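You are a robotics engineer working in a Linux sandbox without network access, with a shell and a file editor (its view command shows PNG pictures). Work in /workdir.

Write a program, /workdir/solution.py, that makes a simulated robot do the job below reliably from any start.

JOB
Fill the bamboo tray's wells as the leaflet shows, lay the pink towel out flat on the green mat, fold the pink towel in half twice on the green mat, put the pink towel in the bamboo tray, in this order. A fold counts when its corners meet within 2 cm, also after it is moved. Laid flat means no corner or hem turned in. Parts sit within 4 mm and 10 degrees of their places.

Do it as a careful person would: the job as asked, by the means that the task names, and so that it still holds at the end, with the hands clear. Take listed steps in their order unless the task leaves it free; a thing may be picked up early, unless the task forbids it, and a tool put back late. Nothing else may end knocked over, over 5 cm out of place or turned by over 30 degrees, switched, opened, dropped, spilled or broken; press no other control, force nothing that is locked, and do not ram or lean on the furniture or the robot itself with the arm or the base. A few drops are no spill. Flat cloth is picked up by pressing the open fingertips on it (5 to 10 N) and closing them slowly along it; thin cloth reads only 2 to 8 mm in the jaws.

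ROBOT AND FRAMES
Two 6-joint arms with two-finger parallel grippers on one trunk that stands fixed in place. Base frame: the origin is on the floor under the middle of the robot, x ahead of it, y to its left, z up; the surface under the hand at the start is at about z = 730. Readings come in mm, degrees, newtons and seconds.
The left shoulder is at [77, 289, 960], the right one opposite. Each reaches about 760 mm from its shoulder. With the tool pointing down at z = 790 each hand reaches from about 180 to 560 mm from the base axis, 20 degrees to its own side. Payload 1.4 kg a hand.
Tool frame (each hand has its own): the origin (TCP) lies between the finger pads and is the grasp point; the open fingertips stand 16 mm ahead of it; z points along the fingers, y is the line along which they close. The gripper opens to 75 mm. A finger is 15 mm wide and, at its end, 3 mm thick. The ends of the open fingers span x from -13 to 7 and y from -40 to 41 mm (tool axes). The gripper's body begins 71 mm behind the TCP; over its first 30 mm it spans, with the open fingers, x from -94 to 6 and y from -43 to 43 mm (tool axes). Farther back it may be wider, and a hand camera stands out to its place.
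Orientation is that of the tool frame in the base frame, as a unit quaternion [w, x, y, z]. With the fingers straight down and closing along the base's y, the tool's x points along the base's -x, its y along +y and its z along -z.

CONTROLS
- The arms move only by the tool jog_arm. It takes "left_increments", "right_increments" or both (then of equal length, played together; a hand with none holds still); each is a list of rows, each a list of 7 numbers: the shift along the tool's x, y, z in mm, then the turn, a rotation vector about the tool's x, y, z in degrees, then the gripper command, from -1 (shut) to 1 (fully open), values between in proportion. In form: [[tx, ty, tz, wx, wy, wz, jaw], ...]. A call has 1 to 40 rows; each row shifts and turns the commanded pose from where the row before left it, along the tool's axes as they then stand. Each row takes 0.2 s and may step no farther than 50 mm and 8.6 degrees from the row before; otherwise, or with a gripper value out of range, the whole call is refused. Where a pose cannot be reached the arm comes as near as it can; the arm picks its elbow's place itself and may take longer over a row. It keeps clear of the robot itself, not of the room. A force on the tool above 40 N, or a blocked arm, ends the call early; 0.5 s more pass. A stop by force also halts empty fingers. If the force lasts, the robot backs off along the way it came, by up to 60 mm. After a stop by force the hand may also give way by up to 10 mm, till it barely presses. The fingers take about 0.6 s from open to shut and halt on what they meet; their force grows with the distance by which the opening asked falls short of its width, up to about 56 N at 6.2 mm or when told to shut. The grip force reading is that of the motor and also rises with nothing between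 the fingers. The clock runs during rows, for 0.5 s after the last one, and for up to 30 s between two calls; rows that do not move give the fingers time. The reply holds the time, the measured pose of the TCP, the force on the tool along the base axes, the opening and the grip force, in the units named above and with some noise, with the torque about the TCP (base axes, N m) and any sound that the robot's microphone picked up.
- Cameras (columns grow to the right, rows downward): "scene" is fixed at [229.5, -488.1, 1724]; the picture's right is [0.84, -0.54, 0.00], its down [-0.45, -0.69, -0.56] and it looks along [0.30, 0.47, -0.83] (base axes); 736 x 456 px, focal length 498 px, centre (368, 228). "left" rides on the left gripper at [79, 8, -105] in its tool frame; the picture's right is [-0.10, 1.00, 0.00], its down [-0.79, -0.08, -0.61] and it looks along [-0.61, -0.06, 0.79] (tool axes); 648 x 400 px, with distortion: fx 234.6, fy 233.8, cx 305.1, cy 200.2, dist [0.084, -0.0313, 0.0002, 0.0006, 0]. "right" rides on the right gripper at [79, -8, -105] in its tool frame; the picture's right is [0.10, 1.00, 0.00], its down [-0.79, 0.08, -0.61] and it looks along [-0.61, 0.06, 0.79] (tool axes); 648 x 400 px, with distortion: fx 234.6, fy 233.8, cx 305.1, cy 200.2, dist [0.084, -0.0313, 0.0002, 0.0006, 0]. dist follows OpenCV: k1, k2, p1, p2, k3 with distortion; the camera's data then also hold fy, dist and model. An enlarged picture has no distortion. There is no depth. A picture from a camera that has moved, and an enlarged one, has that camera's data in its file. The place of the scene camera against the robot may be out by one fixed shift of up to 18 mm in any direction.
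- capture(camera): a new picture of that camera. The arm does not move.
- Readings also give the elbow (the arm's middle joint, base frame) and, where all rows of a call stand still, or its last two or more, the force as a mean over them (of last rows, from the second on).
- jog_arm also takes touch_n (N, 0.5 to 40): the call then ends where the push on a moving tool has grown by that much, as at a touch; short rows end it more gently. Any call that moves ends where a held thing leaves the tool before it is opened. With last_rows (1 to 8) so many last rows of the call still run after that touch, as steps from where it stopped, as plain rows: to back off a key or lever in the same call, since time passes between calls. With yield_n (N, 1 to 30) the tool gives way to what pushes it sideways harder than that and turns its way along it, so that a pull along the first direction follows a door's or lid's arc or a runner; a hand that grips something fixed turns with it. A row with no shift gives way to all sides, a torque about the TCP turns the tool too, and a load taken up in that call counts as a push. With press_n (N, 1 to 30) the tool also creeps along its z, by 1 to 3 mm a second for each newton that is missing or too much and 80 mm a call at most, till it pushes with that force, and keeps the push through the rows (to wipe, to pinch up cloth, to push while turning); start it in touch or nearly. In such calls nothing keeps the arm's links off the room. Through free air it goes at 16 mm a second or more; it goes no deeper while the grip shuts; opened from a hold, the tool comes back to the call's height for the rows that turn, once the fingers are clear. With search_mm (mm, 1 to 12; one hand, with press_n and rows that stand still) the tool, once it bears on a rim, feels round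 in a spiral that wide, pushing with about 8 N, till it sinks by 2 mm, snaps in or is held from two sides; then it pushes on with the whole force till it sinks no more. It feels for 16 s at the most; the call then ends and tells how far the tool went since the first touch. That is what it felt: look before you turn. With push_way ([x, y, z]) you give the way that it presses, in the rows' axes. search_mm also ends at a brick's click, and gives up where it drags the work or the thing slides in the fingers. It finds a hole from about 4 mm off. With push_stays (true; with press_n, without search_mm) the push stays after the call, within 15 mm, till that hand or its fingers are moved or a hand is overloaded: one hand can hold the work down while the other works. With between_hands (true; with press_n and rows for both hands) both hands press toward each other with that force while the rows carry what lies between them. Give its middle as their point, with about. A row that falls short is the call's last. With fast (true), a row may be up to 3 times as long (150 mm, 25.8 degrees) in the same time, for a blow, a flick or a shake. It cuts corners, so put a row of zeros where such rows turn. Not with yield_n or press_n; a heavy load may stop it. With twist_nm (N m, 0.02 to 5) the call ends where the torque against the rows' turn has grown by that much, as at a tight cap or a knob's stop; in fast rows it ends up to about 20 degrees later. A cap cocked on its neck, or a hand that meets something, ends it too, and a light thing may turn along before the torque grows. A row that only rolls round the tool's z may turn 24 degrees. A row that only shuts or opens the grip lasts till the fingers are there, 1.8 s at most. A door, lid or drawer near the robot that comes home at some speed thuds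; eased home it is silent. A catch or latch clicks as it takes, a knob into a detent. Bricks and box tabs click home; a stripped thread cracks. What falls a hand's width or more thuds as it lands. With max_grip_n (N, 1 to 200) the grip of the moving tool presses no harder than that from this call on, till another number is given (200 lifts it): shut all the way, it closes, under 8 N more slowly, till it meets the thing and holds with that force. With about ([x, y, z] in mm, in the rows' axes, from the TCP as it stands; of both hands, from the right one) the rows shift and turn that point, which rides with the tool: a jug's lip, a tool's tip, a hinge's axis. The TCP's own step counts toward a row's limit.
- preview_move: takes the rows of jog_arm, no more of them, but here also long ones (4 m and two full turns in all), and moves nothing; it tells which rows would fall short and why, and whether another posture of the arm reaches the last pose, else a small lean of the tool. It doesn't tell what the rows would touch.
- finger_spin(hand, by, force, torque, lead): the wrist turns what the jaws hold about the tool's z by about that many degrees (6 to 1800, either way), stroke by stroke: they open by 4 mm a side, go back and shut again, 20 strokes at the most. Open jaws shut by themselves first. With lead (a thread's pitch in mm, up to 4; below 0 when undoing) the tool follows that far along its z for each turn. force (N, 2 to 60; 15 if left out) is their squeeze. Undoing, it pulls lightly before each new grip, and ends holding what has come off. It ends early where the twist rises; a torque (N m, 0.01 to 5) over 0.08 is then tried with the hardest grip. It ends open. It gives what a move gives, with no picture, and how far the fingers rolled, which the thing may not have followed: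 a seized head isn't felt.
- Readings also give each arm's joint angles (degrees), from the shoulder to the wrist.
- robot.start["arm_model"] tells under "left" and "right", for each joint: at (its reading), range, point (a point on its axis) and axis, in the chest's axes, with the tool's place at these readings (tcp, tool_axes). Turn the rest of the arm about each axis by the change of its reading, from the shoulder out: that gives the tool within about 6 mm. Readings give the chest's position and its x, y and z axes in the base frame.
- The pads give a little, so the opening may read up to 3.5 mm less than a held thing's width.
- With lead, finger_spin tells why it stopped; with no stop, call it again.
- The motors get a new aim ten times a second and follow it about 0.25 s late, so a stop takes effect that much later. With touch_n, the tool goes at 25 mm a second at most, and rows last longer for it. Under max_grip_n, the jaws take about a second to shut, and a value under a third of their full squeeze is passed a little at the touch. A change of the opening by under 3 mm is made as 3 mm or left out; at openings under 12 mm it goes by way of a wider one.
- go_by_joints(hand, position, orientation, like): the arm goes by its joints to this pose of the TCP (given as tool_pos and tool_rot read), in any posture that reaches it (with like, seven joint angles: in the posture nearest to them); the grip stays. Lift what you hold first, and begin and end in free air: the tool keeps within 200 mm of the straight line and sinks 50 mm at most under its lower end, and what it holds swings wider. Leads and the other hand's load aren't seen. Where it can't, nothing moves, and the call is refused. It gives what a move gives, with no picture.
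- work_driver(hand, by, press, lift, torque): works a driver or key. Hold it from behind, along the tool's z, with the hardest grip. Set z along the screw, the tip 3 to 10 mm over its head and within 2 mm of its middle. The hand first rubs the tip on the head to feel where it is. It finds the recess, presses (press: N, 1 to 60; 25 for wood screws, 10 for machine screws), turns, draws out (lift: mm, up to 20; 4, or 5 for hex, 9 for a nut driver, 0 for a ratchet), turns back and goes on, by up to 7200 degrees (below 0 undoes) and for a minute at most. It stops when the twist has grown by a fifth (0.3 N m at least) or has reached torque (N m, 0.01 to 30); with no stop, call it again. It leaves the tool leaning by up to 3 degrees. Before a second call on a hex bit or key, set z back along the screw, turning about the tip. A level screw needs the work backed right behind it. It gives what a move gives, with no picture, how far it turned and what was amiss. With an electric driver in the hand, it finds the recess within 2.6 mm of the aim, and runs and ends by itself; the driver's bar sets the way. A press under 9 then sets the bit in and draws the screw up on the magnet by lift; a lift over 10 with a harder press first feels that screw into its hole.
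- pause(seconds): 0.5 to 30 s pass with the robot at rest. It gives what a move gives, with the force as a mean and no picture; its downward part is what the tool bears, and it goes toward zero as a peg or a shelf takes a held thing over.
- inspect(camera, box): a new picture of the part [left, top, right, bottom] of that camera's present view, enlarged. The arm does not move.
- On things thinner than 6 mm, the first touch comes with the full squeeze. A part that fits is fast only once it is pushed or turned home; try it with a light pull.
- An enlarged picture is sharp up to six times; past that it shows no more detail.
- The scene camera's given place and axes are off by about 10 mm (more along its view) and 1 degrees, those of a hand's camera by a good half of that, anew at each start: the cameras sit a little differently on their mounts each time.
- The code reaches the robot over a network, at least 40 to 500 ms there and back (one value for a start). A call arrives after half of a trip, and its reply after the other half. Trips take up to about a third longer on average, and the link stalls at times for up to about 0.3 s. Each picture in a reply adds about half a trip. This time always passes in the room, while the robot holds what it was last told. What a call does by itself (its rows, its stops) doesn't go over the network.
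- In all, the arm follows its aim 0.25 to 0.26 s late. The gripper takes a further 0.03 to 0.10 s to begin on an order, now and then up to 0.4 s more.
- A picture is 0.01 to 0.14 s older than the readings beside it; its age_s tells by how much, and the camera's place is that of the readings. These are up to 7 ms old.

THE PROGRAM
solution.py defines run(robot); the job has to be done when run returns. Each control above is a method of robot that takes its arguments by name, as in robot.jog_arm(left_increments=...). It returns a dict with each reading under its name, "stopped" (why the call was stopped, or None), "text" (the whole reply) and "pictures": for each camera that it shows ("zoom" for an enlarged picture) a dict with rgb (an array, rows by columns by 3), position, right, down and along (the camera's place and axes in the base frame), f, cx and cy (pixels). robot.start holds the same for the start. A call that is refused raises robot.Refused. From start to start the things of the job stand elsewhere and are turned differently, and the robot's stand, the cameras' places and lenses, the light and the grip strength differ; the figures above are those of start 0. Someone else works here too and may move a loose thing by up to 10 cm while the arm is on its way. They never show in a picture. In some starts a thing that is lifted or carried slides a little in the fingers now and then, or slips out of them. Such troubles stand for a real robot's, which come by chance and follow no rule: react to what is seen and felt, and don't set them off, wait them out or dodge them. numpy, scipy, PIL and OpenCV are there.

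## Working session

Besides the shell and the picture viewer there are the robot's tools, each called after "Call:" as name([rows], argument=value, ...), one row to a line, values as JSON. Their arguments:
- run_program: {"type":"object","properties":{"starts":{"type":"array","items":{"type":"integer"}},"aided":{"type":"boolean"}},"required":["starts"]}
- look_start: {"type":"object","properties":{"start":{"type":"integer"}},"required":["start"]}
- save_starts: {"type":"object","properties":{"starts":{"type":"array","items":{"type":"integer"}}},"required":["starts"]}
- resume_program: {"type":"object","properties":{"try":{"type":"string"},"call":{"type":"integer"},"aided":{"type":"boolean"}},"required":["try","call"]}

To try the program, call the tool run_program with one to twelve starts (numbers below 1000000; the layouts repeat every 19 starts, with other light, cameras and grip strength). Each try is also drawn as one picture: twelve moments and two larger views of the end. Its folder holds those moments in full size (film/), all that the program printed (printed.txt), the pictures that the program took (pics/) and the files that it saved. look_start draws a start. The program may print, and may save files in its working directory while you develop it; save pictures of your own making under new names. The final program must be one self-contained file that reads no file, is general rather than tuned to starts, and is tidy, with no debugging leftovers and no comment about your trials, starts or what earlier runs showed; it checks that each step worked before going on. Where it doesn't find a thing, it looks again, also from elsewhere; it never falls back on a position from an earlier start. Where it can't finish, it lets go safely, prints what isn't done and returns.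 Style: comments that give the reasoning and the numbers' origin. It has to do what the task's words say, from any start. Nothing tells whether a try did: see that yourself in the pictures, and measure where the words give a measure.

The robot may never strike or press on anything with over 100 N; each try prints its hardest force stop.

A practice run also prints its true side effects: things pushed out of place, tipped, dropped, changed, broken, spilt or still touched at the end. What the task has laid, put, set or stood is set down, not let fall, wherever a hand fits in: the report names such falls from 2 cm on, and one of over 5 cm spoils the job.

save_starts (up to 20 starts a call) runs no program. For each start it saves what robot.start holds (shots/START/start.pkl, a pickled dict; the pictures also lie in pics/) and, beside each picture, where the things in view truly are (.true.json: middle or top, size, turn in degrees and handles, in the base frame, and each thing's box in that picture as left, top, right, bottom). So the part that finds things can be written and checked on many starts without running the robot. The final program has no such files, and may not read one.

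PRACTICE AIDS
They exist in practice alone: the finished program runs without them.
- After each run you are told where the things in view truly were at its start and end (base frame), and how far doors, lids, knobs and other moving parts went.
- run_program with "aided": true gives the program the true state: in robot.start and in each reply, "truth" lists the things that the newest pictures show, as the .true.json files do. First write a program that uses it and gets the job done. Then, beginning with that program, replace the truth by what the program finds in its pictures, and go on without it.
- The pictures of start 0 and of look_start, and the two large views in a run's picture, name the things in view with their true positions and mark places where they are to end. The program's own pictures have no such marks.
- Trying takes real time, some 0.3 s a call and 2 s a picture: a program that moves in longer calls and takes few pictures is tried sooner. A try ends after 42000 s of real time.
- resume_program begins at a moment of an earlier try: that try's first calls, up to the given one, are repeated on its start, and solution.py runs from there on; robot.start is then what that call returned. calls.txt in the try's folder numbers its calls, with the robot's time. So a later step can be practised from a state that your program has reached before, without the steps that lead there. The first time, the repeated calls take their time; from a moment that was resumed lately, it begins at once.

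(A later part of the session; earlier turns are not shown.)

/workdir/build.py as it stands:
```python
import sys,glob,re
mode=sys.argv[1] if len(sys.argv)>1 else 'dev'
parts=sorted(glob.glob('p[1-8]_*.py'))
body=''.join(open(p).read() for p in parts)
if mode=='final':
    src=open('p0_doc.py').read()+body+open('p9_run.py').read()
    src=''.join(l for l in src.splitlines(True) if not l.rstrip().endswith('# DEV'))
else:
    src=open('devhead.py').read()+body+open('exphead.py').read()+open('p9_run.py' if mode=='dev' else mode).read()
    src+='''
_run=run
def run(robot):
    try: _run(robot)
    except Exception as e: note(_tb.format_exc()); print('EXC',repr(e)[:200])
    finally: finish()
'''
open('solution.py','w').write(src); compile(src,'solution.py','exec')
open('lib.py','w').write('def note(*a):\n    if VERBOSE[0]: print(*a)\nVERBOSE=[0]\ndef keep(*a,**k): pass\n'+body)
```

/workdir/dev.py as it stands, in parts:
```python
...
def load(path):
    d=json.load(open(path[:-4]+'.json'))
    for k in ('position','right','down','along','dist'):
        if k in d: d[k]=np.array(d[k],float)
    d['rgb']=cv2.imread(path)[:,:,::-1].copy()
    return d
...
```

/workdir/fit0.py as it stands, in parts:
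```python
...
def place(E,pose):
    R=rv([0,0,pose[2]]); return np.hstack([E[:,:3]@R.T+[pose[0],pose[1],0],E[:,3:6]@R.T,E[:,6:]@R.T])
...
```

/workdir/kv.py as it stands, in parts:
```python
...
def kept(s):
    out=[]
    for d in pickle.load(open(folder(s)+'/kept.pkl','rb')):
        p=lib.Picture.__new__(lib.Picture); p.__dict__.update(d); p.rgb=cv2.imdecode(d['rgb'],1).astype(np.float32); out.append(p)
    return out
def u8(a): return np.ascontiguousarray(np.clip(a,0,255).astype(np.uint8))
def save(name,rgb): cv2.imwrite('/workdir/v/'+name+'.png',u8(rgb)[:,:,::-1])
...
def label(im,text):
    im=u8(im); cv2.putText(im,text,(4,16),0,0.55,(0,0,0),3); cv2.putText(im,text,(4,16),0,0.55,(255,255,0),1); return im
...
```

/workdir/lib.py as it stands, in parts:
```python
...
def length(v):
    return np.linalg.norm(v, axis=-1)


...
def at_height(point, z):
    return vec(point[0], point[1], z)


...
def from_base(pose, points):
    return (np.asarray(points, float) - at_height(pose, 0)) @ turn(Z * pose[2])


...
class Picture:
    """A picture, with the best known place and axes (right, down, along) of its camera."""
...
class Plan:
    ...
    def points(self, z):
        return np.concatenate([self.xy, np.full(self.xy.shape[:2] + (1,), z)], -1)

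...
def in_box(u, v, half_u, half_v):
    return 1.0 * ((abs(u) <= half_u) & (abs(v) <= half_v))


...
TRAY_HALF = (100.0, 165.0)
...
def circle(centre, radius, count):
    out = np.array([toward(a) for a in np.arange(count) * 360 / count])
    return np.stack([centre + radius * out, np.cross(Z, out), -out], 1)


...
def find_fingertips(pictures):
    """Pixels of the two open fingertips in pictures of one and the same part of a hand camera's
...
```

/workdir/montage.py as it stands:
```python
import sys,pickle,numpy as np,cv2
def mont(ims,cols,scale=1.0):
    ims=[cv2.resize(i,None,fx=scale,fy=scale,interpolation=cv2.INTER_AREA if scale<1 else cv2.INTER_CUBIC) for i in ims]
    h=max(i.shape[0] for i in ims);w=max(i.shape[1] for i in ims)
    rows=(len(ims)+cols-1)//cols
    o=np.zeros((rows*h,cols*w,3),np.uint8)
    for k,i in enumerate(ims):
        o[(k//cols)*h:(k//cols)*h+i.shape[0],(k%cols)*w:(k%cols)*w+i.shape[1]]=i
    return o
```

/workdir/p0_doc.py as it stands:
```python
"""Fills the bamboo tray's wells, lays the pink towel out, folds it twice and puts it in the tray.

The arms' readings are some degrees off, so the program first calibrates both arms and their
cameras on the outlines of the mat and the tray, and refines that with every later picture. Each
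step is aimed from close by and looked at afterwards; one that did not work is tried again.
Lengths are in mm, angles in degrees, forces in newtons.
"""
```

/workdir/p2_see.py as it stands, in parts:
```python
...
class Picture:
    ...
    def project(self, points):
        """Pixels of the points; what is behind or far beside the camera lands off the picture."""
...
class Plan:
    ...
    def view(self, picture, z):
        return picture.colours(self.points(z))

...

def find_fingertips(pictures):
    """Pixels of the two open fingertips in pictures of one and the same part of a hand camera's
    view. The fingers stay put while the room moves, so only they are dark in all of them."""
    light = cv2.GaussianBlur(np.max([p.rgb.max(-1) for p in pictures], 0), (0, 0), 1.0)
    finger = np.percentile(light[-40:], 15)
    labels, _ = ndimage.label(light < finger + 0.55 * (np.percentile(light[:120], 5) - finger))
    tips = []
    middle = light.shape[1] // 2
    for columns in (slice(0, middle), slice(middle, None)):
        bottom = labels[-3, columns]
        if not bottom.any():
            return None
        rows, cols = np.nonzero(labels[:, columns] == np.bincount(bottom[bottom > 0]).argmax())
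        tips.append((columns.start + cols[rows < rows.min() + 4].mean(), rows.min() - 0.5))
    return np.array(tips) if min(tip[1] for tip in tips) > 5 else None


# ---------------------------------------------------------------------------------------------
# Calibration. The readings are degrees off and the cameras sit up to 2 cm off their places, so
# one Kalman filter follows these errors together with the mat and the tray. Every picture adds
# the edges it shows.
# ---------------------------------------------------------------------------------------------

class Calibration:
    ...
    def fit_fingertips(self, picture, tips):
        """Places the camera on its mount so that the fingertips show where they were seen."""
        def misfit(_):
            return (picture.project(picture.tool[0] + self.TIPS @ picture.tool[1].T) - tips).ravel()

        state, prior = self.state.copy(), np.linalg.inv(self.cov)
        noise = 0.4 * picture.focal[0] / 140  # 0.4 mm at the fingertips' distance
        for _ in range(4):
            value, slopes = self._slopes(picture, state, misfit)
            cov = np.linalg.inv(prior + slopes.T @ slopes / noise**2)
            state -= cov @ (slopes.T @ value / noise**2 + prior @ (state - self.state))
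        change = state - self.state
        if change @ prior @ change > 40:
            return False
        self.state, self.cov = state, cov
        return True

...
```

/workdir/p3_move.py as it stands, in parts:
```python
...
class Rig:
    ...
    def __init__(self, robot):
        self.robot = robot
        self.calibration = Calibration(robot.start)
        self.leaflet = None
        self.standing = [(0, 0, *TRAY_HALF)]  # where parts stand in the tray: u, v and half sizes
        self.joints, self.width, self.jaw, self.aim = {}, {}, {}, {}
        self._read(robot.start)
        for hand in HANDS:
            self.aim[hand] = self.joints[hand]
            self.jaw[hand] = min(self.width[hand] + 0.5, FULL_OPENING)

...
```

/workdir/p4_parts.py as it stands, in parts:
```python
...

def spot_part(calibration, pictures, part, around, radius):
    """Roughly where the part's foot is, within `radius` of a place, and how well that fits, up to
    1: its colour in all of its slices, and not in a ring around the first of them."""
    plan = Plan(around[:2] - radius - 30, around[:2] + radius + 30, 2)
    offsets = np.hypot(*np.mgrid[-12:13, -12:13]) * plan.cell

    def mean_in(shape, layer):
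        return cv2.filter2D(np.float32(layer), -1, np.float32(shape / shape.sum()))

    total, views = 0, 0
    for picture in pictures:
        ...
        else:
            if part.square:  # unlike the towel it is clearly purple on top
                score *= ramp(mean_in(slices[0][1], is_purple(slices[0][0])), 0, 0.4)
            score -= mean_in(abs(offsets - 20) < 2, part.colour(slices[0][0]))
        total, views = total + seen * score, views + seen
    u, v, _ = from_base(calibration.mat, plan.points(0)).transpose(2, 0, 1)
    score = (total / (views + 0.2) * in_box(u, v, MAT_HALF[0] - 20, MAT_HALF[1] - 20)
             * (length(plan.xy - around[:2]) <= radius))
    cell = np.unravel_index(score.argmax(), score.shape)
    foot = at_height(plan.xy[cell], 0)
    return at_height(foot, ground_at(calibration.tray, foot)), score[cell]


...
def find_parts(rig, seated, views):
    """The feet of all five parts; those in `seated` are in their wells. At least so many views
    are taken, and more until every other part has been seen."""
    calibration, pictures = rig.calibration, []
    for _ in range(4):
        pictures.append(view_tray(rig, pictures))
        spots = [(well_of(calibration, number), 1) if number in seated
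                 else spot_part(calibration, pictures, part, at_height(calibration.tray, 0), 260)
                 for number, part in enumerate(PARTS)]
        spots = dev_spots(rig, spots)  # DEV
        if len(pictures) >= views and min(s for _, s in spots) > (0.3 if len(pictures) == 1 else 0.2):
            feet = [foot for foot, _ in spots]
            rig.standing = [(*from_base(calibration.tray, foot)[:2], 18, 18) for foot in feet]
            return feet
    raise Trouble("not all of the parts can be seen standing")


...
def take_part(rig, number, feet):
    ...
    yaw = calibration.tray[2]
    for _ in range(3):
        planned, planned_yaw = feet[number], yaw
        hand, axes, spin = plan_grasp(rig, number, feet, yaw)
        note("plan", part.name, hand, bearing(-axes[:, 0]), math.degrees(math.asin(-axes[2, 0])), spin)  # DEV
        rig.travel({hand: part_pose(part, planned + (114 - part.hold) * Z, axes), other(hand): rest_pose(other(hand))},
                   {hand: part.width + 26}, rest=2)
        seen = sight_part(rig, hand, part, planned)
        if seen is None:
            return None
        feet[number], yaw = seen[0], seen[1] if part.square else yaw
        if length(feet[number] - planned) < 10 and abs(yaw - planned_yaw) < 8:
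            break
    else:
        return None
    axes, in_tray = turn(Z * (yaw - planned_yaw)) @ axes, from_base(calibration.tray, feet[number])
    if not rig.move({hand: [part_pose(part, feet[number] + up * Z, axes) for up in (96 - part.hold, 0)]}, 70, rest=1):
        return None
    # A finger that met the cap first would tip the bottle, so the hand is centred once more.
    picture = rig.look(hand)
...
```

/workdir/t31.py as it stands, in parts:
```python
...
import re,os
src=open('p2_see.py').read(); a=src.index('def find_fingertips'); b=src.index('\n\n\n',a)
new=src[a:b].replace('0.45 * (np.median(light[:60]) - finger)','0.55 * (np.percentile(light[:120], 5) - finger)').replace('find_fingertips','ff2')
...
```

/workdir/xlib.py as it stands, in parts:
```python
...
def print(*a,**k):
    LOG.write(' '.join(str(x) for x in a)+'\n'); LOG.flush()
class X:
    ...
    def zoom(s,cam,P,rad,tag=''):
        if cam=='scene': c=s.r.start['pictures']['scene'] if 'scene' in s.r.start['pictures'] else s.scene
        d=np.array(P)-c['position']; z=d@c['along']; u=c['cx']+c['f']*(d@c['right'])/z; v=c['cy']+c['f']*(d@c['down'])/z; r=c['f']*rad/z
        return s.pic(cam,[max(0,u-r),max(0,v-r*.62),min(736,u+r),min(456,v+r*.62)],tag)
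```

```bash
cd /workdir; cat > t53.py <<'E'
import sys,glob,json,numpy as np,cv2,lib
from kv import *
from montage import mont
from PIL import Image
def tipviews(run):
    fs=sorted(glob.glob(f'runs/{run}/pics/*zoom.png'))[:8]; out={'left':[],'right':[]}
    for f in fs:
        d=json.load(open(f[:-3]+'json')); d['rgb']=np.array(Image.open(f).convert('RGB'))
        if abs(d['f']-689.7)<40 or True: out['left' if d['position'][1]>0 else 'right'].append(lib.Picture(d))
    return out
if __name__=='__main__':
    V=tipviews(sys.argv[1]); ims=[]
    for h in V:
        t=lib.find_fingertips(V[h]); print(h,t)
        for p in V[h]: ims.append(u8(p.rgb))
        m=u8(np.max([p.rgb for p in V[h]],0))
        for q in (t if t is not None else []): cv2.circle(m,tuple(np.int32(q)),5,(255,0,0),1)
        ims.append(m)
    save('a',mont([cv2.resize(i,None,fx=.5,fy=.5,interpolation=cv2.INTER_AREA) for i in ims],5))
E
python t53.py 101_start42
```

```text
left [[128.         213.5       ]
 [511.46666667 159.5       ]]
right [[ 96.04761905 147.5       ]
 [639.42857143 168.5       ]]
```

View /workdir/v/a.png

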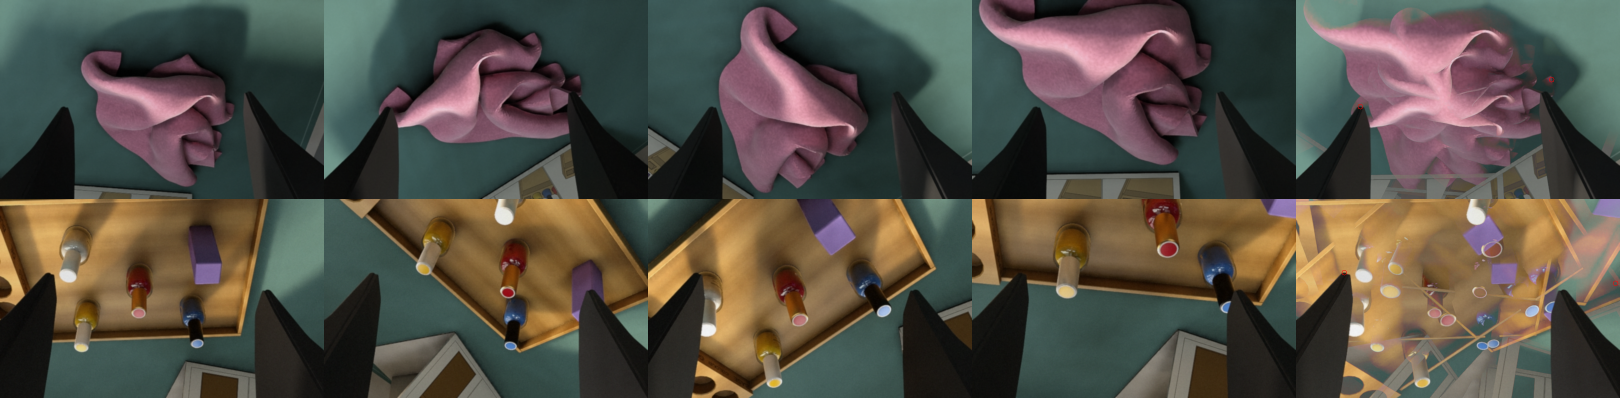

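```bash
cd /workdir; cat > t54.py <<'E'
from t53 import *
from scipy import ndimage
import re,os
np.set_printoptions(suppress=True,linewidth=220,precision=0)
runs={}
for r in sorted(os.listdir('runs')):
    m=re.match(r'(\d+)_start(\d+)',r)
    if m and len(glob.glob(f'runs/{r}/pics/0[0-2]*zoom.png'))>=8 and os.path.exists(f'runs/{r}/pics/003_zoom.png') and int(m[1])>=36: runs[int(m[2])]=r
def tips_at(pictures,frac):
    light = cv2.GaussianBlur(np.max([p.rgb.max(-1) for p in pictures], 0), (0, 0), 1.0)
    finger = np.percentile(light[-40:], 15)
    labels, _ = ndimage.label(light < finger + frac * (np.percentile(light[:120], 5) - finger))
    tips = []
    middle = light.shape[1] // 2
    for columns in (slice(0, middle), slice(middle, None)):
        bottom = labels[-3, columns]
        if not bottom.any(): tips.append((0,0)); continue
        rows, cols = np.nonzero(labels[:, columns] == np.bincount(bottom[bottom > 0]).argmax())
        tips.append((columns.start + cols[rows < rows.min() + 4].mean(), rows.min() - 0.5))
    return np.array(tips)
if __name__=='__main__':
  print(len(runs))
  for s,r in sorted(runs.items()):
    V=tipviews(r)
    for h in V:
        if len(V[h])!=4: print('skip',r); continue
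        T=np.array([tips_at(V[h],f) for f in (0.15,0.25,0.35,0.45,0.55,0.65,0.75)]); ref=T[4]
        d=abs(T-ref).max(-1)
        print(s,h[0],ref.ravel(),int(ref[1,0]-ref[0,0]),d[:,0],d[:,1])
E
python t54.py
```

```text
35
0 l [131. 202. 501. 170.] 369 [1. 1. 0. 0. 0. 0. 1.] [1. 1. 1. 0. 0. 0. 1.]
0 r [114. 140. 545. 180.] 430 [1. 1. 1. 0. 0. 0. 0.] [1. 1. 1. 0. 0. 0. 0.]
2 l [139. 208. 533. 174.] 393 [1. 0. 0. 0. 0. 1. 1.] [189.   1.   1.   0.   0.   0.   1.]
2 r [115. 156. 501. 192.] 386 [1. 1. 1. 0. 0. 0. 0.] [1. 1. 0. 0. 0. 1. 1.]
4 l [108. 186. 509. 154.] 400 [0. 0. 0. 0. 0. 1. 1.] [ 1.  1.  1.  1.  0.  0. 50.]
4 r [156. 180. 506. 208.] 349 [1. 1. 1. 0. 0. 0. 0.] [2. 1. 1. 1. 0. 0. 0.]
5 l [122. 200. 516. 164.] 394 [1. 0. 0. 0. 0. 0. 1.] [1. 1. 1. 0. 0. 1. 1.]
5 r [130. 152. 514. 182.] 383 [2. 1. 1. 1. 0. 0. 0.] [1. 1. 0. 0. 0. 0. 1.]
6 l [149. 202. 533. 170.] 384 [1. 1. 0. 0. 0. 0. 1.] [1. 1. 0. 0. 0. 0. 0.]
6 r [138. 194. 501. 224.] 362 [1. 1. 0. 0. 0. 0. 1.] [  2.   1.   1.   1.   0.   0. 176.]
7 l [106. 176. 508. 140.] 402 [1. 1. 0. 0. 0. 0. 1.] [2. 1. 1. 0. 0. 0. 0.]
7 r [ 68. 144. 464. 178.] 396 [1. 1. 0. 0. 0. 1. 1.] [2. 1. 1. 0. 0. 0. 0.]
8 l [ 83. 208. 490. 174.] 406 [1. 1. 0. 0. 0. 0. 1.] [1. 1. 1. 0. 0. 0. 1.]
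8 r [125. 186. 520. 216.] 394 [1. 1. 0. 0. 0. 1. 1.] [1. 1. 0. 0. 0. 0. 0.]
9 l [128. 166. 479. 138.] 351 [2. 1. 1. 1. 0. 0. 0.] [1. 1. 0. 0. 0. 1. 1.]
9 r [156. 196. 548. 230.] 392 [2. 1. 1. 1. 0. 0. 0.] [2. 1. 1. 1. 0. 0. 0.]
10 l [166. 194. 561. 160.] 395 [1. 1. 1. 1. 0. 0. 0.] [1. 0. 0. 0. 0. 1. 1.]
10 r [115. 136. 527. 170.] 411 [1. 1. 0. 0. 0. 1. 1.] [2. 1. 1. 1. 0. 0. 1.]
11 l [ 92. 190. 482. 158.] 390 [1. 0. 0. 0. 0. 0. 0.] [1. 1. 0. 0. 0. 0. 0.]
11 r [128. 180. 513. 214.] 385 [1. 1. 0. 0. 0. 1. 1.] [  2.   1.   0.   0.   0.   1. 133.]
14 l [123. 194. 514. 160.] 391 [1. 1. 1. 1. 0. 0. 0.] [1. 0. 0. 0. 0. 0. 1.]
14 r [131. 180. 514. 214.] 382 [1. 0. 0. 0. 0. 1. 1.] [1. 1. 0. 0. 0. 0. 1.]
19 l [107. 230. 535. 192.] 427 [2. 1. 1. 0. 0. 0. 0.] [1. 1. 0. 0. 0. 1. 1.]
19 r [ 90. 182. 498. 212.] 407 [1. 0. 0. 0. 0. 1. 1.] [2. 1. 1. 1. 0. 0. 0.]
20 l [106. 192. 522. 156.] 416 [1. 1. 0. 0. 0. 0. 0.] [1. 1. 1. 0. 0. 0. 0.]
20 r [157. 184. 536. 214.] 379 [1. 1. 0. 0. 0. 0. 1.] [2. 1. 1. 0. 0. 0. 0.]
21 l [103. 188. 504. 156.] 400 [0. 0. 0. 0. 0. 1. 1.] [1. 1. 0. 0. 0. 0. 1.]
21 r [ 92. 170. 482. 202.] 390 [2. 1. 1. 1. 0. 0. 0.] [2. 1. 1. 0. 0. 0. 1.]
22 l [161. 218. 522. 186.] 360 [0. 0. 0. 0. 0. 1. 1.] [1. 1. 1. 0. 0. 0. 1.]
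22 r [150. 162. 517. 194.] 367 [1. 1. 0. 0. 0. 0. 1.] [1. 1. 0. 0. 0. 1. 1.]
23 l [159. 214. 509. 180.] 350 [1. 1. 0. 0. 0. 0. 0.] [ 2.  1.  1.  0.  0. 44. 33.]
23 r [159. 198. 528. 224.] 368 [1. 1. 0. 0. 0. 0. 0.] [2. 1. 1. 1. 0. 0. 1.]
26 l [ 86. 198. 482. 166.] 395 [1. 1. 1. 0. 0. 0. 1.] [1. 1. 1. 0. 0. 0. 0.]
26 r [105. 156. 526. 196.] 421 [1. 1. 0. 0. 0. 1. 1.] [1. 0. 0. 0. 0. 1. 1.]
27 l [115. 196. 521. 162.] 405 [1. 1. 1. 0. 0. 0. 0.] [1. 1. 1. 0. 0. 0. 0.]
27 r [113. 160. 512. 196.] 399 [1. 1. 1. 1. 0. 0. 0.] [0. 0. 0. 0. 0. 0. 1.]
30 l [100. 192. 554.  88.] 454 [1. 1. 1. 1. 0. 0. 0.] [72. 71. 71. 12.  0.  1. 16.]
30 r [126. 172. 490. 204.] 363 [2. 1. 1. 1. 0. 0. 1.] [2. 1. 1. 0. 0. 1. 2.]
31 l [145. 192. 495. 158.] 349 [1. 1. 1. 1. 0. 0. 0.] [1. 1. 0. 0. 0. 1. 1.]
31 r [129. 178. 506. 210.] 376 [1. 1. 1. 0. 0. 0. 1.] [ 1.  1.  1.  0.  0.  0. 21.]
32 l [122. 238. 533. 206.] 411 [1. 0. 0. 0. 0. 1. 1.] [1. 1. 1. 0. 0. 0. 0.]
32 r [123. 126. 544. 166.] 420 [1. 1. 0. 0. 0. 1. 1.] [1. 0. 0. 0. 0. 1. 1.]
33 l [135. 208. 502. 178.] 366 [1. 1. 1. 0. 0. 0. 0.] [0. 0. 0. 0. 0. 1. 1.]
33 r [122. 172. 504. 202.] 382 [2. 1. 1. 0. 0. 0. 0.] [ 2.  1.  1.  1.  0.  1. 10.]
36 l [155. 234. 515. 204.] 359 [1. 1. 0. 0. 0. 0. 1.] [1. 1. 1. 0. 0. 0. 1.]
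36 r [ 86. 160. 525. 198.] 438 [1. 1. 0. 0. 0. 0. 0.] [1. 1. 1. 1. 0. 0. 0.]
38 l [124. 210. 501. 182.] 377 [1. 1. 1. 0. 0. 0. 0.] [1. 1. 0. 0. 0. 0. 0.]
38 r [128. 154. 503. 186.] 375 [2. 1. 1. 0. 0. 0. 1.] [1. 1. 1. 0. 0. 1. 1.]
39 l [141. 212. 496. 180.] 355 [1. 1. 1. 0. 0. 0. 1.] [ 1.  1.  1.  0.  0.  4. 20.]
39 r [112. 190. 498. 216.] 386 [1. 1. 0. 0. 0. 1. 1.] [2. 1. 1. 1. 0. 3. 6.]
40 l [140. 212. 515. 180.] 374 [1. 1. 0. 0. 0. 0. 1.] [2. 1. 1. 0. 0. 0. 1.]
40 r [151. 182. 531. 210.] 379 [1. 1. 0. 0. 0. 0. 1.] [1. 1. 0. 0. 0. 1. 1.]
41 l [152. 174. 516. 142.] 363 [1. 0. 0. 0. 0. 1. 1.] [1. 1. 1. 0. 0. 0. 1.]
41 r [127. 190. 511. 222.] 383 [1. 1. 0. 0. 0. 0. 1.] [1. 1. 1. 0. 0. 0. 1.]
42 l [128. 214. 511. 160.] 383 [1. 1. 0. 0. 0. 1. 1.] [24. 23. 22. 21.  0. 23. 35.]
42 r [ 96. 148. 639. 168.] 543 [1. 1. 0. 0. 0. 0. 0.] [105. 106. 106. 106.   0.  10.  13.]
43 l [151. 194. 501. 160.] 350 [1. 1. 1. 0. 0. 0. 0.] [1. 0. 0. 0. 0. 1. 1.]
43 r [131. 188. 503. 218.] 371 [1. 1. 1. 0. 0. 0. 0.] [1. 1. 1. 0. 0. 1. 1.]
44 l [102. 218. 493. 188.] 391 [2. 1. 1. 1. 0. 0. 0.] [1. 1. 0. 0. 0. 1. 1.]
44 r [103. 156. 497. 186.] 394 [1. 0. 0. 0. 0. 0. 0.] [1. 1. 1. 0. 0. 0. 0.]
45 l [148. 176. 565. 138.] 416 [1. 1. 0. 0. 0. 0. 1.] [565. 565.   0.   0.   0.   1.   1.]
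45 r [123. 124. 546. 160.] 422 [1. 1. 0. 0. 0. 1. 1.] [546.   1.   1.   0.   0.   0.   0.]
46 l [135. 200. 540. 168.] 404 [1. 1. 1. 1. 0. 0. 0.] [1. 1. 1. 1. 0. 0. 0.]
46 r [129. 176. 509. 206.] 380 [1. 1. 1. 0. 0. 0. 0.] [1. 0. 0. 0. 0. 0. 1.]
47 l [118. 230. 490. 198.] 372 [1. 1. 1. 0. 0. 0. 1.] [1. 1. 1. 0. 0. 0. 1.]
47 r [123. 166. 512. 200.] 388 [1. 0. 0. 0. 0. 1. 1.] [1. 1. 1. 0. 0. 0. 1.]
48 l [138. 212. 510. 180.] 372 [1. 0. 0. 0. 0. 0. 1.] [1. 0. 0. 0. 0. 1. 1.]
48 r [153. 162. 530. 194.] 377 [1. 1. 0. 0. 0. 1. 1.] [1. 1. 0. 0. 0. 1. 1.]
49 l [124. 204. 536. 174.] 412 [1. 1. 1. 0. 0. 0. 0.] [195.   1.   0.   0.   0.   0.   0.]
49 r [150. 164. 542. 200.] 391 [1. 1. 0. 0. 0. 0. 1.] [1. 1. 0. 0. 0. 0. 1.]
```

```bash
cd /workdir; python - <<'E'
import re
s=open('p2_see.py').read()
a=s.index('def find_fingertips'); b=s.index('# ---',a)
new='''def find_fingertips(pictures):
    """Pixels of the two open fingertips in pictures of one and the same part of a hand camera's
    view. The fingers stay put while the room moves, so only they are dark in all of them. Too low
    a threshold loses a lit finger and too high a one adds shadows to it; a true tip stays where it
    is over many thresholds."""
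    light = cv2.GaussianBlur(np.max([p.rgb.max(-1) for p in pictures], 0), (0, 0), 1.0)
    middle, tips = light.shape[1] // 2, []
    for first, half in ((0, light[:, :middle]), (middle, light[:, middle:])):
        found = [(0, 0)]
        for level in np.linspace(np.percentile(half[-40:], 15), np.percentile(half[:120], 5), 21)[2:15]:
            labels, _ = ndimage.label(half < level)
            if labels[-3].any():
                rows, cols = np.nonzero(labels == np.bincount(labels[-3][labels[-3] > 0]).argmax())
                found.append((first + cols[rows < rows.min() + 4].mean(), rows.min() - 0.5))
        found = np.array(found)
        agree = (length(found[:, None] - found) < 2.5) & (found[:, 1] > 5)
        if agree.sum(1).max() < 4:
            return None
        tips.append(found[agree[agree.sum(1).argmax()]].mean(0))
    return np.array(tips)


'''
s=s[:a]+new+s[b:]
s=s.replace("if change @ prior @ change > 40:\n            return False","if change @ prior @ change > 20:  # chance gives that once in 2000 times\n            return False")
open('p2_see.py','w').write(s)
E
python build.py dev; python - <<'E'
import sys; sys.path.insert(0,'/workdir')
import os; os.chdir('/workdir')
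from t54 import *
import pickle
out=[]
for s,r in sorted(runs.items()):
    V=tipviews(r)
    for h in V:
        t=lib.find_fingertips(V[h]); ref=tips_at(V[h],0.35)
        out.append(f"{s}{h[0]}:{'None' if t is None else np.round(abs(t-ref).max(),1)}")
print(' '.join(out))
E
python - <<'E'
import sys; sys.path.insert(0,'/workdir')
import os; os.chdir('/workdir')
from kv import *
K=kept('101_start45'); ims=[]
for i in (8,9):
    p=K[i]; im=u8(p.rgb); 
    for P,c in ((np.array([658+10,-134+20,735.]),(255,0,0)),):
        for z in (0,43,58,74): cv2.circle(im,tuple(np.int32(p.project(P+z*lib.Z))),3,c,1)
    ims.append(im)
ims.append(u8(K[10].rgb))
save('a',mont(ims,3))
print(K[9].truth and [(t['name'],t.get('centre')) for t in K[9].truth if 'centre' in t])
E
```

```text
0l:0.3 0r:0.5 2l:0.7 2r:0.7 4l:0.5 4r:0.6 5l:0.7 5r:0.7 6l:0.4 6r:0.2 7l:0.5 7r:0.2 8l:0.4 8r:0.4 9l:0.4 9r:0.5 10l:0.7 10r:0.2 11l:0.6 11r:0.5 14l:0.5 14r:0.6 19l:0.6 19r:0.4 20l:0.6 20r:0.5 21l:0.5 21r:0.4 22l:0.6 22r:0.2 23l:0.4 23r:0.1 26l:1.0 26r:0.5 27l:0.6 27r:0.3 30l:None 30r:0.5 31l:0.6 31r:0.5 32l:0.7 32r:0.2 33l:0.5 33r:0.8 36l:0.4 36r:0.2 38l:0.7 38r:0.7 39l:0.5 39r:0.2 40l:0.8 40r:0.2 41l:0.6 41r:0.4 42l:0.9 42r:0.3 43l:0.6 43r:0.8 44l:0.3 44r:0.3 45l:0.3 45r:1.1 46l:0.4 46r:0.5 47l:0.6 47r:0.5 48l:0.2 48r:0.5 49l:0.8 49r:0.4
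[('base coat bottle', [501.0, -246.0, 772.0]), ('colour coat bottle', [426.0, -213.0, 772.0]), ('gloss coat bottle', [351.0, -181.0, 772.0]), ('nail oil bottle', [481.0, -148.0, 772.0]), ('sanding block', [370.0, -277.0, 772.0]), ('pink towel', [501.0, 299.0, 754.0]), ('swatch stick', [629.0, -468.0, 748.0]), ('bamboo tray', [455.0, -206.0, 743.0]), ('stick rest', [610.0, -470.0, 737.0]), ('fan stand', [575.0, -685.0, 762.0])]
```

View /workdir/v/a.png

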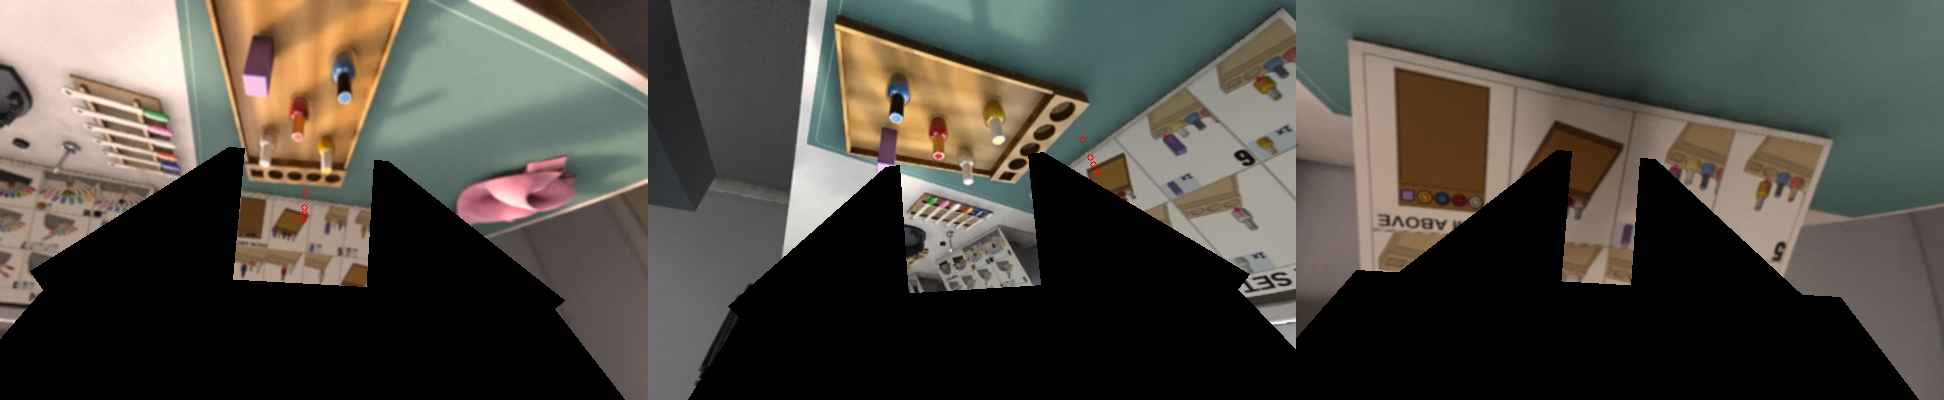

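```bash
cd /workdir; python t53.py $(ls runs | grep 095_start30); python - <<'E'
import sys; sys.path.insert(0,'/workdir')
import os; os.chdir('/workdir')
from t54 import *
V=tipviews('095_start30')['left']
light = cv2.GaussianBlur(np.max([p.rgb.max(-1) for p in V], 0), (0, 0), 1.0)
for half in (light[:,:324],light[:,324:]):
    L=np.linspace(np.percentile(half[-40:], 15), np.percentile(half[:120], 5), 21); print(L)
    for level in L[1:18]:
        labels,_=ndimage.label(half<level)
        if labels[-3].any():
            rows, cols = np.nonzero(labels == np.bincount(labels[-3][labels[-3] > 0]).argmax()); print((int(cols[rows < rows.min() + 4].mean()), int(rows.min())),end=' ')
    print()
E
```

```text
left None
right [[126.21725317 172.96153846]
 [489.87366429 204.04545455]]
[ 82.  90.  97. 104. 112. 119. 126. 134. 141. 148. 155. 163. 170. 177. 185. 192. 199. 207. 214. 221. 228.]
(99, 193) (99, 192) (99, 192) (99, 192) (216, 189) (201, 179) (198, 178) (197, 178) (193, 177) (180, 174) (177, 153) (178, 149) (182, 144) (183, 140) (184, 136) (201, 129) (205, 124) 
[ 36.  40.  44.  48.  52.  56.  59.  63.  67.  71.  75.  79.  83.  87.  91.  95.  99. 103. 107. 111. 115.]
(178, 160) (177, 160) (177, 160) (177, 160) (177, 160) (177, 160) (177, 160) (177, 159) (177, 159) (177, 159) (177, 159) (295, 126) (231, 89) (230, 89) (229, 88) (229, 88) (229, 87) 
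```

View /workdir/v/a.png

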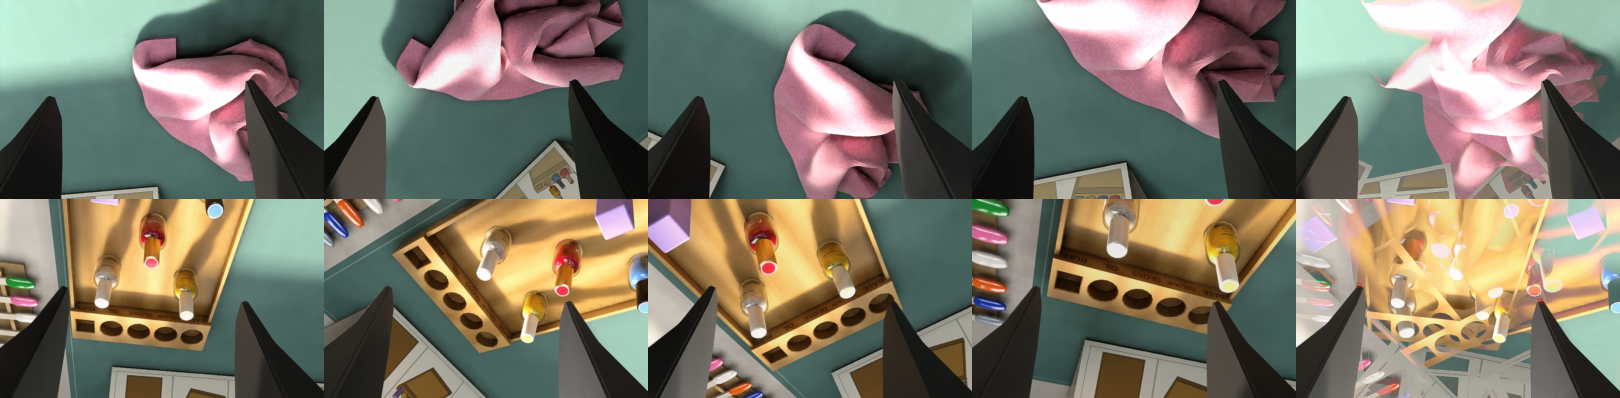

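```bash
cd /workdir; python - <<'E'
s=open('p2_see.py').read()
s=s.replace("np.linspace(np.percentile(half[-40:], 15), np.percentile(half[:120], 5), 21)[2:15]","np.geomspace(15, 200, 60)")
open('p2_see.py','w').write(s)
E
python build.py dev; python - <<'E'
import sys; sys.path.insert(0,'/workdir')
import os; os.chdir('/workdir')
from t54 import *
import pickle
out=[]
for s,r in sorted(runs.items()):
    V=tipviews(r)
    for h in V:
        t=lib.find_fingertips(V[h]); ref=tips_at(V[h],0.35)
        out.append(f"{s}{h[0]}:{'None' if t is None else np.round(abs(t-ref).max(),1)}")
print(' '.join(out))
E
```

```text
0l:0.3 0r:0.6 2l:0.2 2r:1.2 4l:0.5 4r:0.6 5l:0.5 5r:0.2 6l:0.4 6r:0.6 7l:0.3 7r:0.2 8l:0.3 8r:0.3 9l:0.4 9r:0.3 10l:0.2 10r:0.8 11l:0.8 11r:0.9 14l:0.6 14r:0.7 19l:0.3 19r:0.4 20l:0.8 20r:0.4 21l:0.7 21r:0.3 22l:0.5 22r:0.1 23l:0.2 23r:0.2 26l:0.5 26r:0.7 27l:0.5 27r:0.4 30l:0.9 30r:0.3 31l:0.4 31r:0.3 32l:0.3 32r:0.3 33l:0.2 33r:0.5 36l:0.4 36r:0.8 38l:0.5 38r:0.4 39l:0.5 39r:0.6 40l:0.7 40r:0.2 41l:0.7 41r:0.8 42l:1.5 42r:0.7 43l:0.5 43r:0.8 44l:0.2 44r:0.8 45l:0.7 45r:1.0 46l:0.4 46r:0.6 47l:0.5 47r:0.5 48l:0.2 48r:0.7 49l:0.4 49r:0.6
```

```bash
cd /workdir; python - <<'E'
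s=open('p4_parts.py').read()
s=s.replace('''def spot_part(calibration, pictures, part, around, radius):
    """Roughly where the part's foot is, within `radius` of a place, and how well that fits, up to
    1: its colour in all of its slices, and not in a ring around the first of them."""''','''def spot_part(calibration, pictures, part, around, radius, missed=()):
    """Roughly where the part's foot is, within `radius` of a place, and how well that fits, up to
    1: its colour in all of its slices, and not in a ring around the first of them. The leaflet's
    pictures have these colours too, so places outside the tray count less, and so do those at
    which a look from close by has `missed` the part."""''')
s=s.replace('''    cell = np.unravel_index(score.argmax(), score.shape)
    foot = at_height(plan.xy[cell], 0)''','''    u, v, _ = from_base(calibration.tray, plan.points(0)).transpose(2, 0, 1)
    doubts = 1 - in_box(u, v, *TRAY_HALF) + sum(length(plan.xy - place[:2]) < 45 for place in missed)
    cell = np.unravel_index((score / (1 + doubts)).argmax(), score.shape)
    foot = at_height(plan.xy[cell], 0)''')
s=s.replace("else spot_part(calibration, pictures, part, at_height(calibration.tray, 0), 260)","else spot_part(calibration, pictures, part, at_height(calibration.tray, 0), 260, rig.missed[number])")
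s=s.replace('''        if seen is None:
            return None
        feet[number], yaw''','''        if seen is None:
            rig.missed[number].append(planned)
            return None
        feet[number], yaw''')
open('p4_parts.py','w').write(s)
s=open('p3_move.py').read()
s=s.replace('''        self.joints, self.width''','''        self.missed = collections.defaultdict(list)  # for each part, where it was sought in vain
        self.joints, self.width''',1)
open('p3_move.py','w').write(s)
E
cat t45.py; cat qs.py; ./lg 101_start40 'SHEET|HEM|HANG|F1|AIM|PINCH|END|Q |W |GAP|LEAN' 200 | sed -n 14,45p
```

```text
import re,glob,sys,numpy as np
np.set_printoptions(suppress=True,precision=0,linewidth=220)
for f in sorted(sum((glob.glob(f'runs/{r}_*/log.txt') for r in sys.argv[1:]),[])):
    L=open(f).read().split('\n')
    for i,l in enumerate(L):
        if ' Q unrolled' in l:
            g=lambda key:next((re.sub(r'\s+',' ',x.split(key)[1]) for x in L[i::-1] if key in x),'')
            print(f.split('/')[1][2:].replace('start',''),'P',g('left pressed').replace('array',''),'|S',g('left shut'),'|W',g(' W ')[:22],'|U',g('Q unrolled')[11:])
"""qs.py run...: one line per fold attempt"""
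import re,glob,sys
for f in sorted(sum((glob.glob(f'runs/{r}_*/log.txt') for r in sys.argv[1:]),[])):
    L=open(f).read().split('\n'); out=f.split('/')[1][2:].replace('start','')
    for l in L:
        t=l.split(' ',2)[-1]
        q=lambda:' '.join(f'{a},{b}' for a,b,c in re.findall(r'\((-?\d+), (-?\d+), (-?\d+)\)',t)[1:])+' m'+t.split('max ')[1]
        if t.startswith('VAR'): out+=' '+t[4:].replace('skew ','k')
        elif t.startswith('PAIR'): pass
        elif t.startswith('TOW '): out+=' T'
        elif t.startswith('SPAN laid'): out+=' S'
        elif t.startswith('LEAN'): out+=' |F'
        elif t.startswith('F1'): out+=' '+','.join(t.split()[1:])
        elif t.startswith('W '): out+=' w'+t.split()[1]
        elif t.startswith('Q unrolled'): out+=' |U '+q()
        elif t.startswith('Q before'): out+=' |B '+q()
        elif t.startswith('Q free'): out+=' |T '+q()
        elif t.startswith('GAP'): out+=' g'+t.split()[1]
        elif t.startswith('UNDO'): out+=' ||undo'+t.split()[2]
        elif t.startswith('OPEN'): out+=' O'
        elif t.startswith('ONE'): out+=' ONE'
        elif t.startswith('SHEET 0'): out+=' '+t.split()[3]
        elif t.startswith('TROUBLE'): out+=' !'
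    print(out)
#236 441s PINCH right shut [0.9 8.1 5.3] w 3.4  c1[-30.  -3.  11.]
#246 472s SHEET 0 area 111 L [389. 411.] W [260. 265.] gaps [1. 4. 1. 1.] wav 15.0 mid [403. 145.] dir 83
#253 490s PINCH left pressed [ 1.2 -0.5  3.7] w 43.5  c3[ 5. 30.  3.]
#255 498s PINCH left shut [ 4.5 -0.6  4. ] w 3.6  c3[ 4. 13.  3.]
#262 513s PINCH right pressed [-1.5 -1.1  4.6] w 43.5  c2[ 11. -15.   3.]
#264 518s PINCH right shut [7.3 8.4 4.3] w 4.2  c2[7. 1. 4.]
#276 556s SHEET 0 area 114 L [422. 401.] W [280. 280.] gaps [ 2.  6.  4. 13.] wav 6.1 mid [416. 146.] dir 87
#279 566s HEM [np.float64(129.464285713971), np.float64(-141.1666666663235)]
#282 573s PINCH left pressed [-1.8  0.9  0.8] w 50.0  c0[ -15. -132.    3.] c3[ -7. 138.   3.]
#284 582s PINCH left shut [2.3 3.7 1.5] w 6.1  c0[ -15. -116.    3.] c3[-14. 118.   3.]
#286 587s HEM [np.float64(134.8333333330056), np.float64(-144.7307692304174)]
#290 596s PINCH right pressed [2.5 0.9 3. ] w 49.8  c2[  -9. -135.    3.] c1[-16. 142.   3.]
#292 600s PINCH right shut [ 2.5 -0.7  2.8] w 4.0  c1[-15. 117.   3.] c2[ -15. -119.    3.]
#297 610s HANG left c3[   0.    8. -119.] 119 c0[  -8.   13. -121.] 122
#297 610s HANG right c1[  -8.  -18. -120.] 121 c2[   7.  -20. -123.] 125
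#298 615s LEAN 29 24
#305 630s SHEET 1 area 60 L [409. 404.] W [145. 147.] gaps [2. 1. 1. 4.] wav 14.2 mid [362. 139.] dir 88
#305 630s F1 -4 9
#305 630s F1 1 -11
#308 636s AIM [-1.3 -5.2] 3.5
#313 646s PINCH left pressed [-2.   1.2  6.1] w 56.0  c2[-43. -33.   5.] c1[-53. -29.   3.]
#315 650s PINCH left shut [-5.8  2.7  7.4] w 9.5  c2[-39. -30.   3.] c1[-46. -24.   4.]
#318 658s END seen-guess [1.6 4.8] swing 4.7 true-seen [array([ 0., 13.]), array([0., 3.])]
#320 662s W 7.4 [-1.2 -0.7  0.8]
#324 668s Q unrolled (0, 0, 3) (1, -10, 7) (22, -10, 9) (9, -2, 18) max 24
#328 677s SHEET 2 area 30 L [213. 208.] W [143. 141.] gaps [9. 4. 3. 1.] wav 3.3 mid [348. 241.] dir 84
#328 677s Q seen (0, 0, 3) (0, -10, 7) (21, -11, 9) (9, -3, 18) max 24
#331 682s GAP 13.3
#331 682s Q gap (0, 0, 3) (0, -10, 7) (21, -11, 9) (9, -3, 18) max 24
#338 696s PINCH left pressed [-0.6  0.6 10.7] w 47.9  c3[-53.  32.   3.] c2[-53.  42.  21.]
#340 700s PINCH left shut [-1.3 -0.1  9.1] w 4.0  c2[-44.  28.  20.] c3[-51.  33.   3.]
#350 728s SHEET 0 area 48 L [366. 375.] W [143.  95.] gaps [ 4. 11.  1. 11.] wav 21.1 mid [360. 137.] dir 97
```

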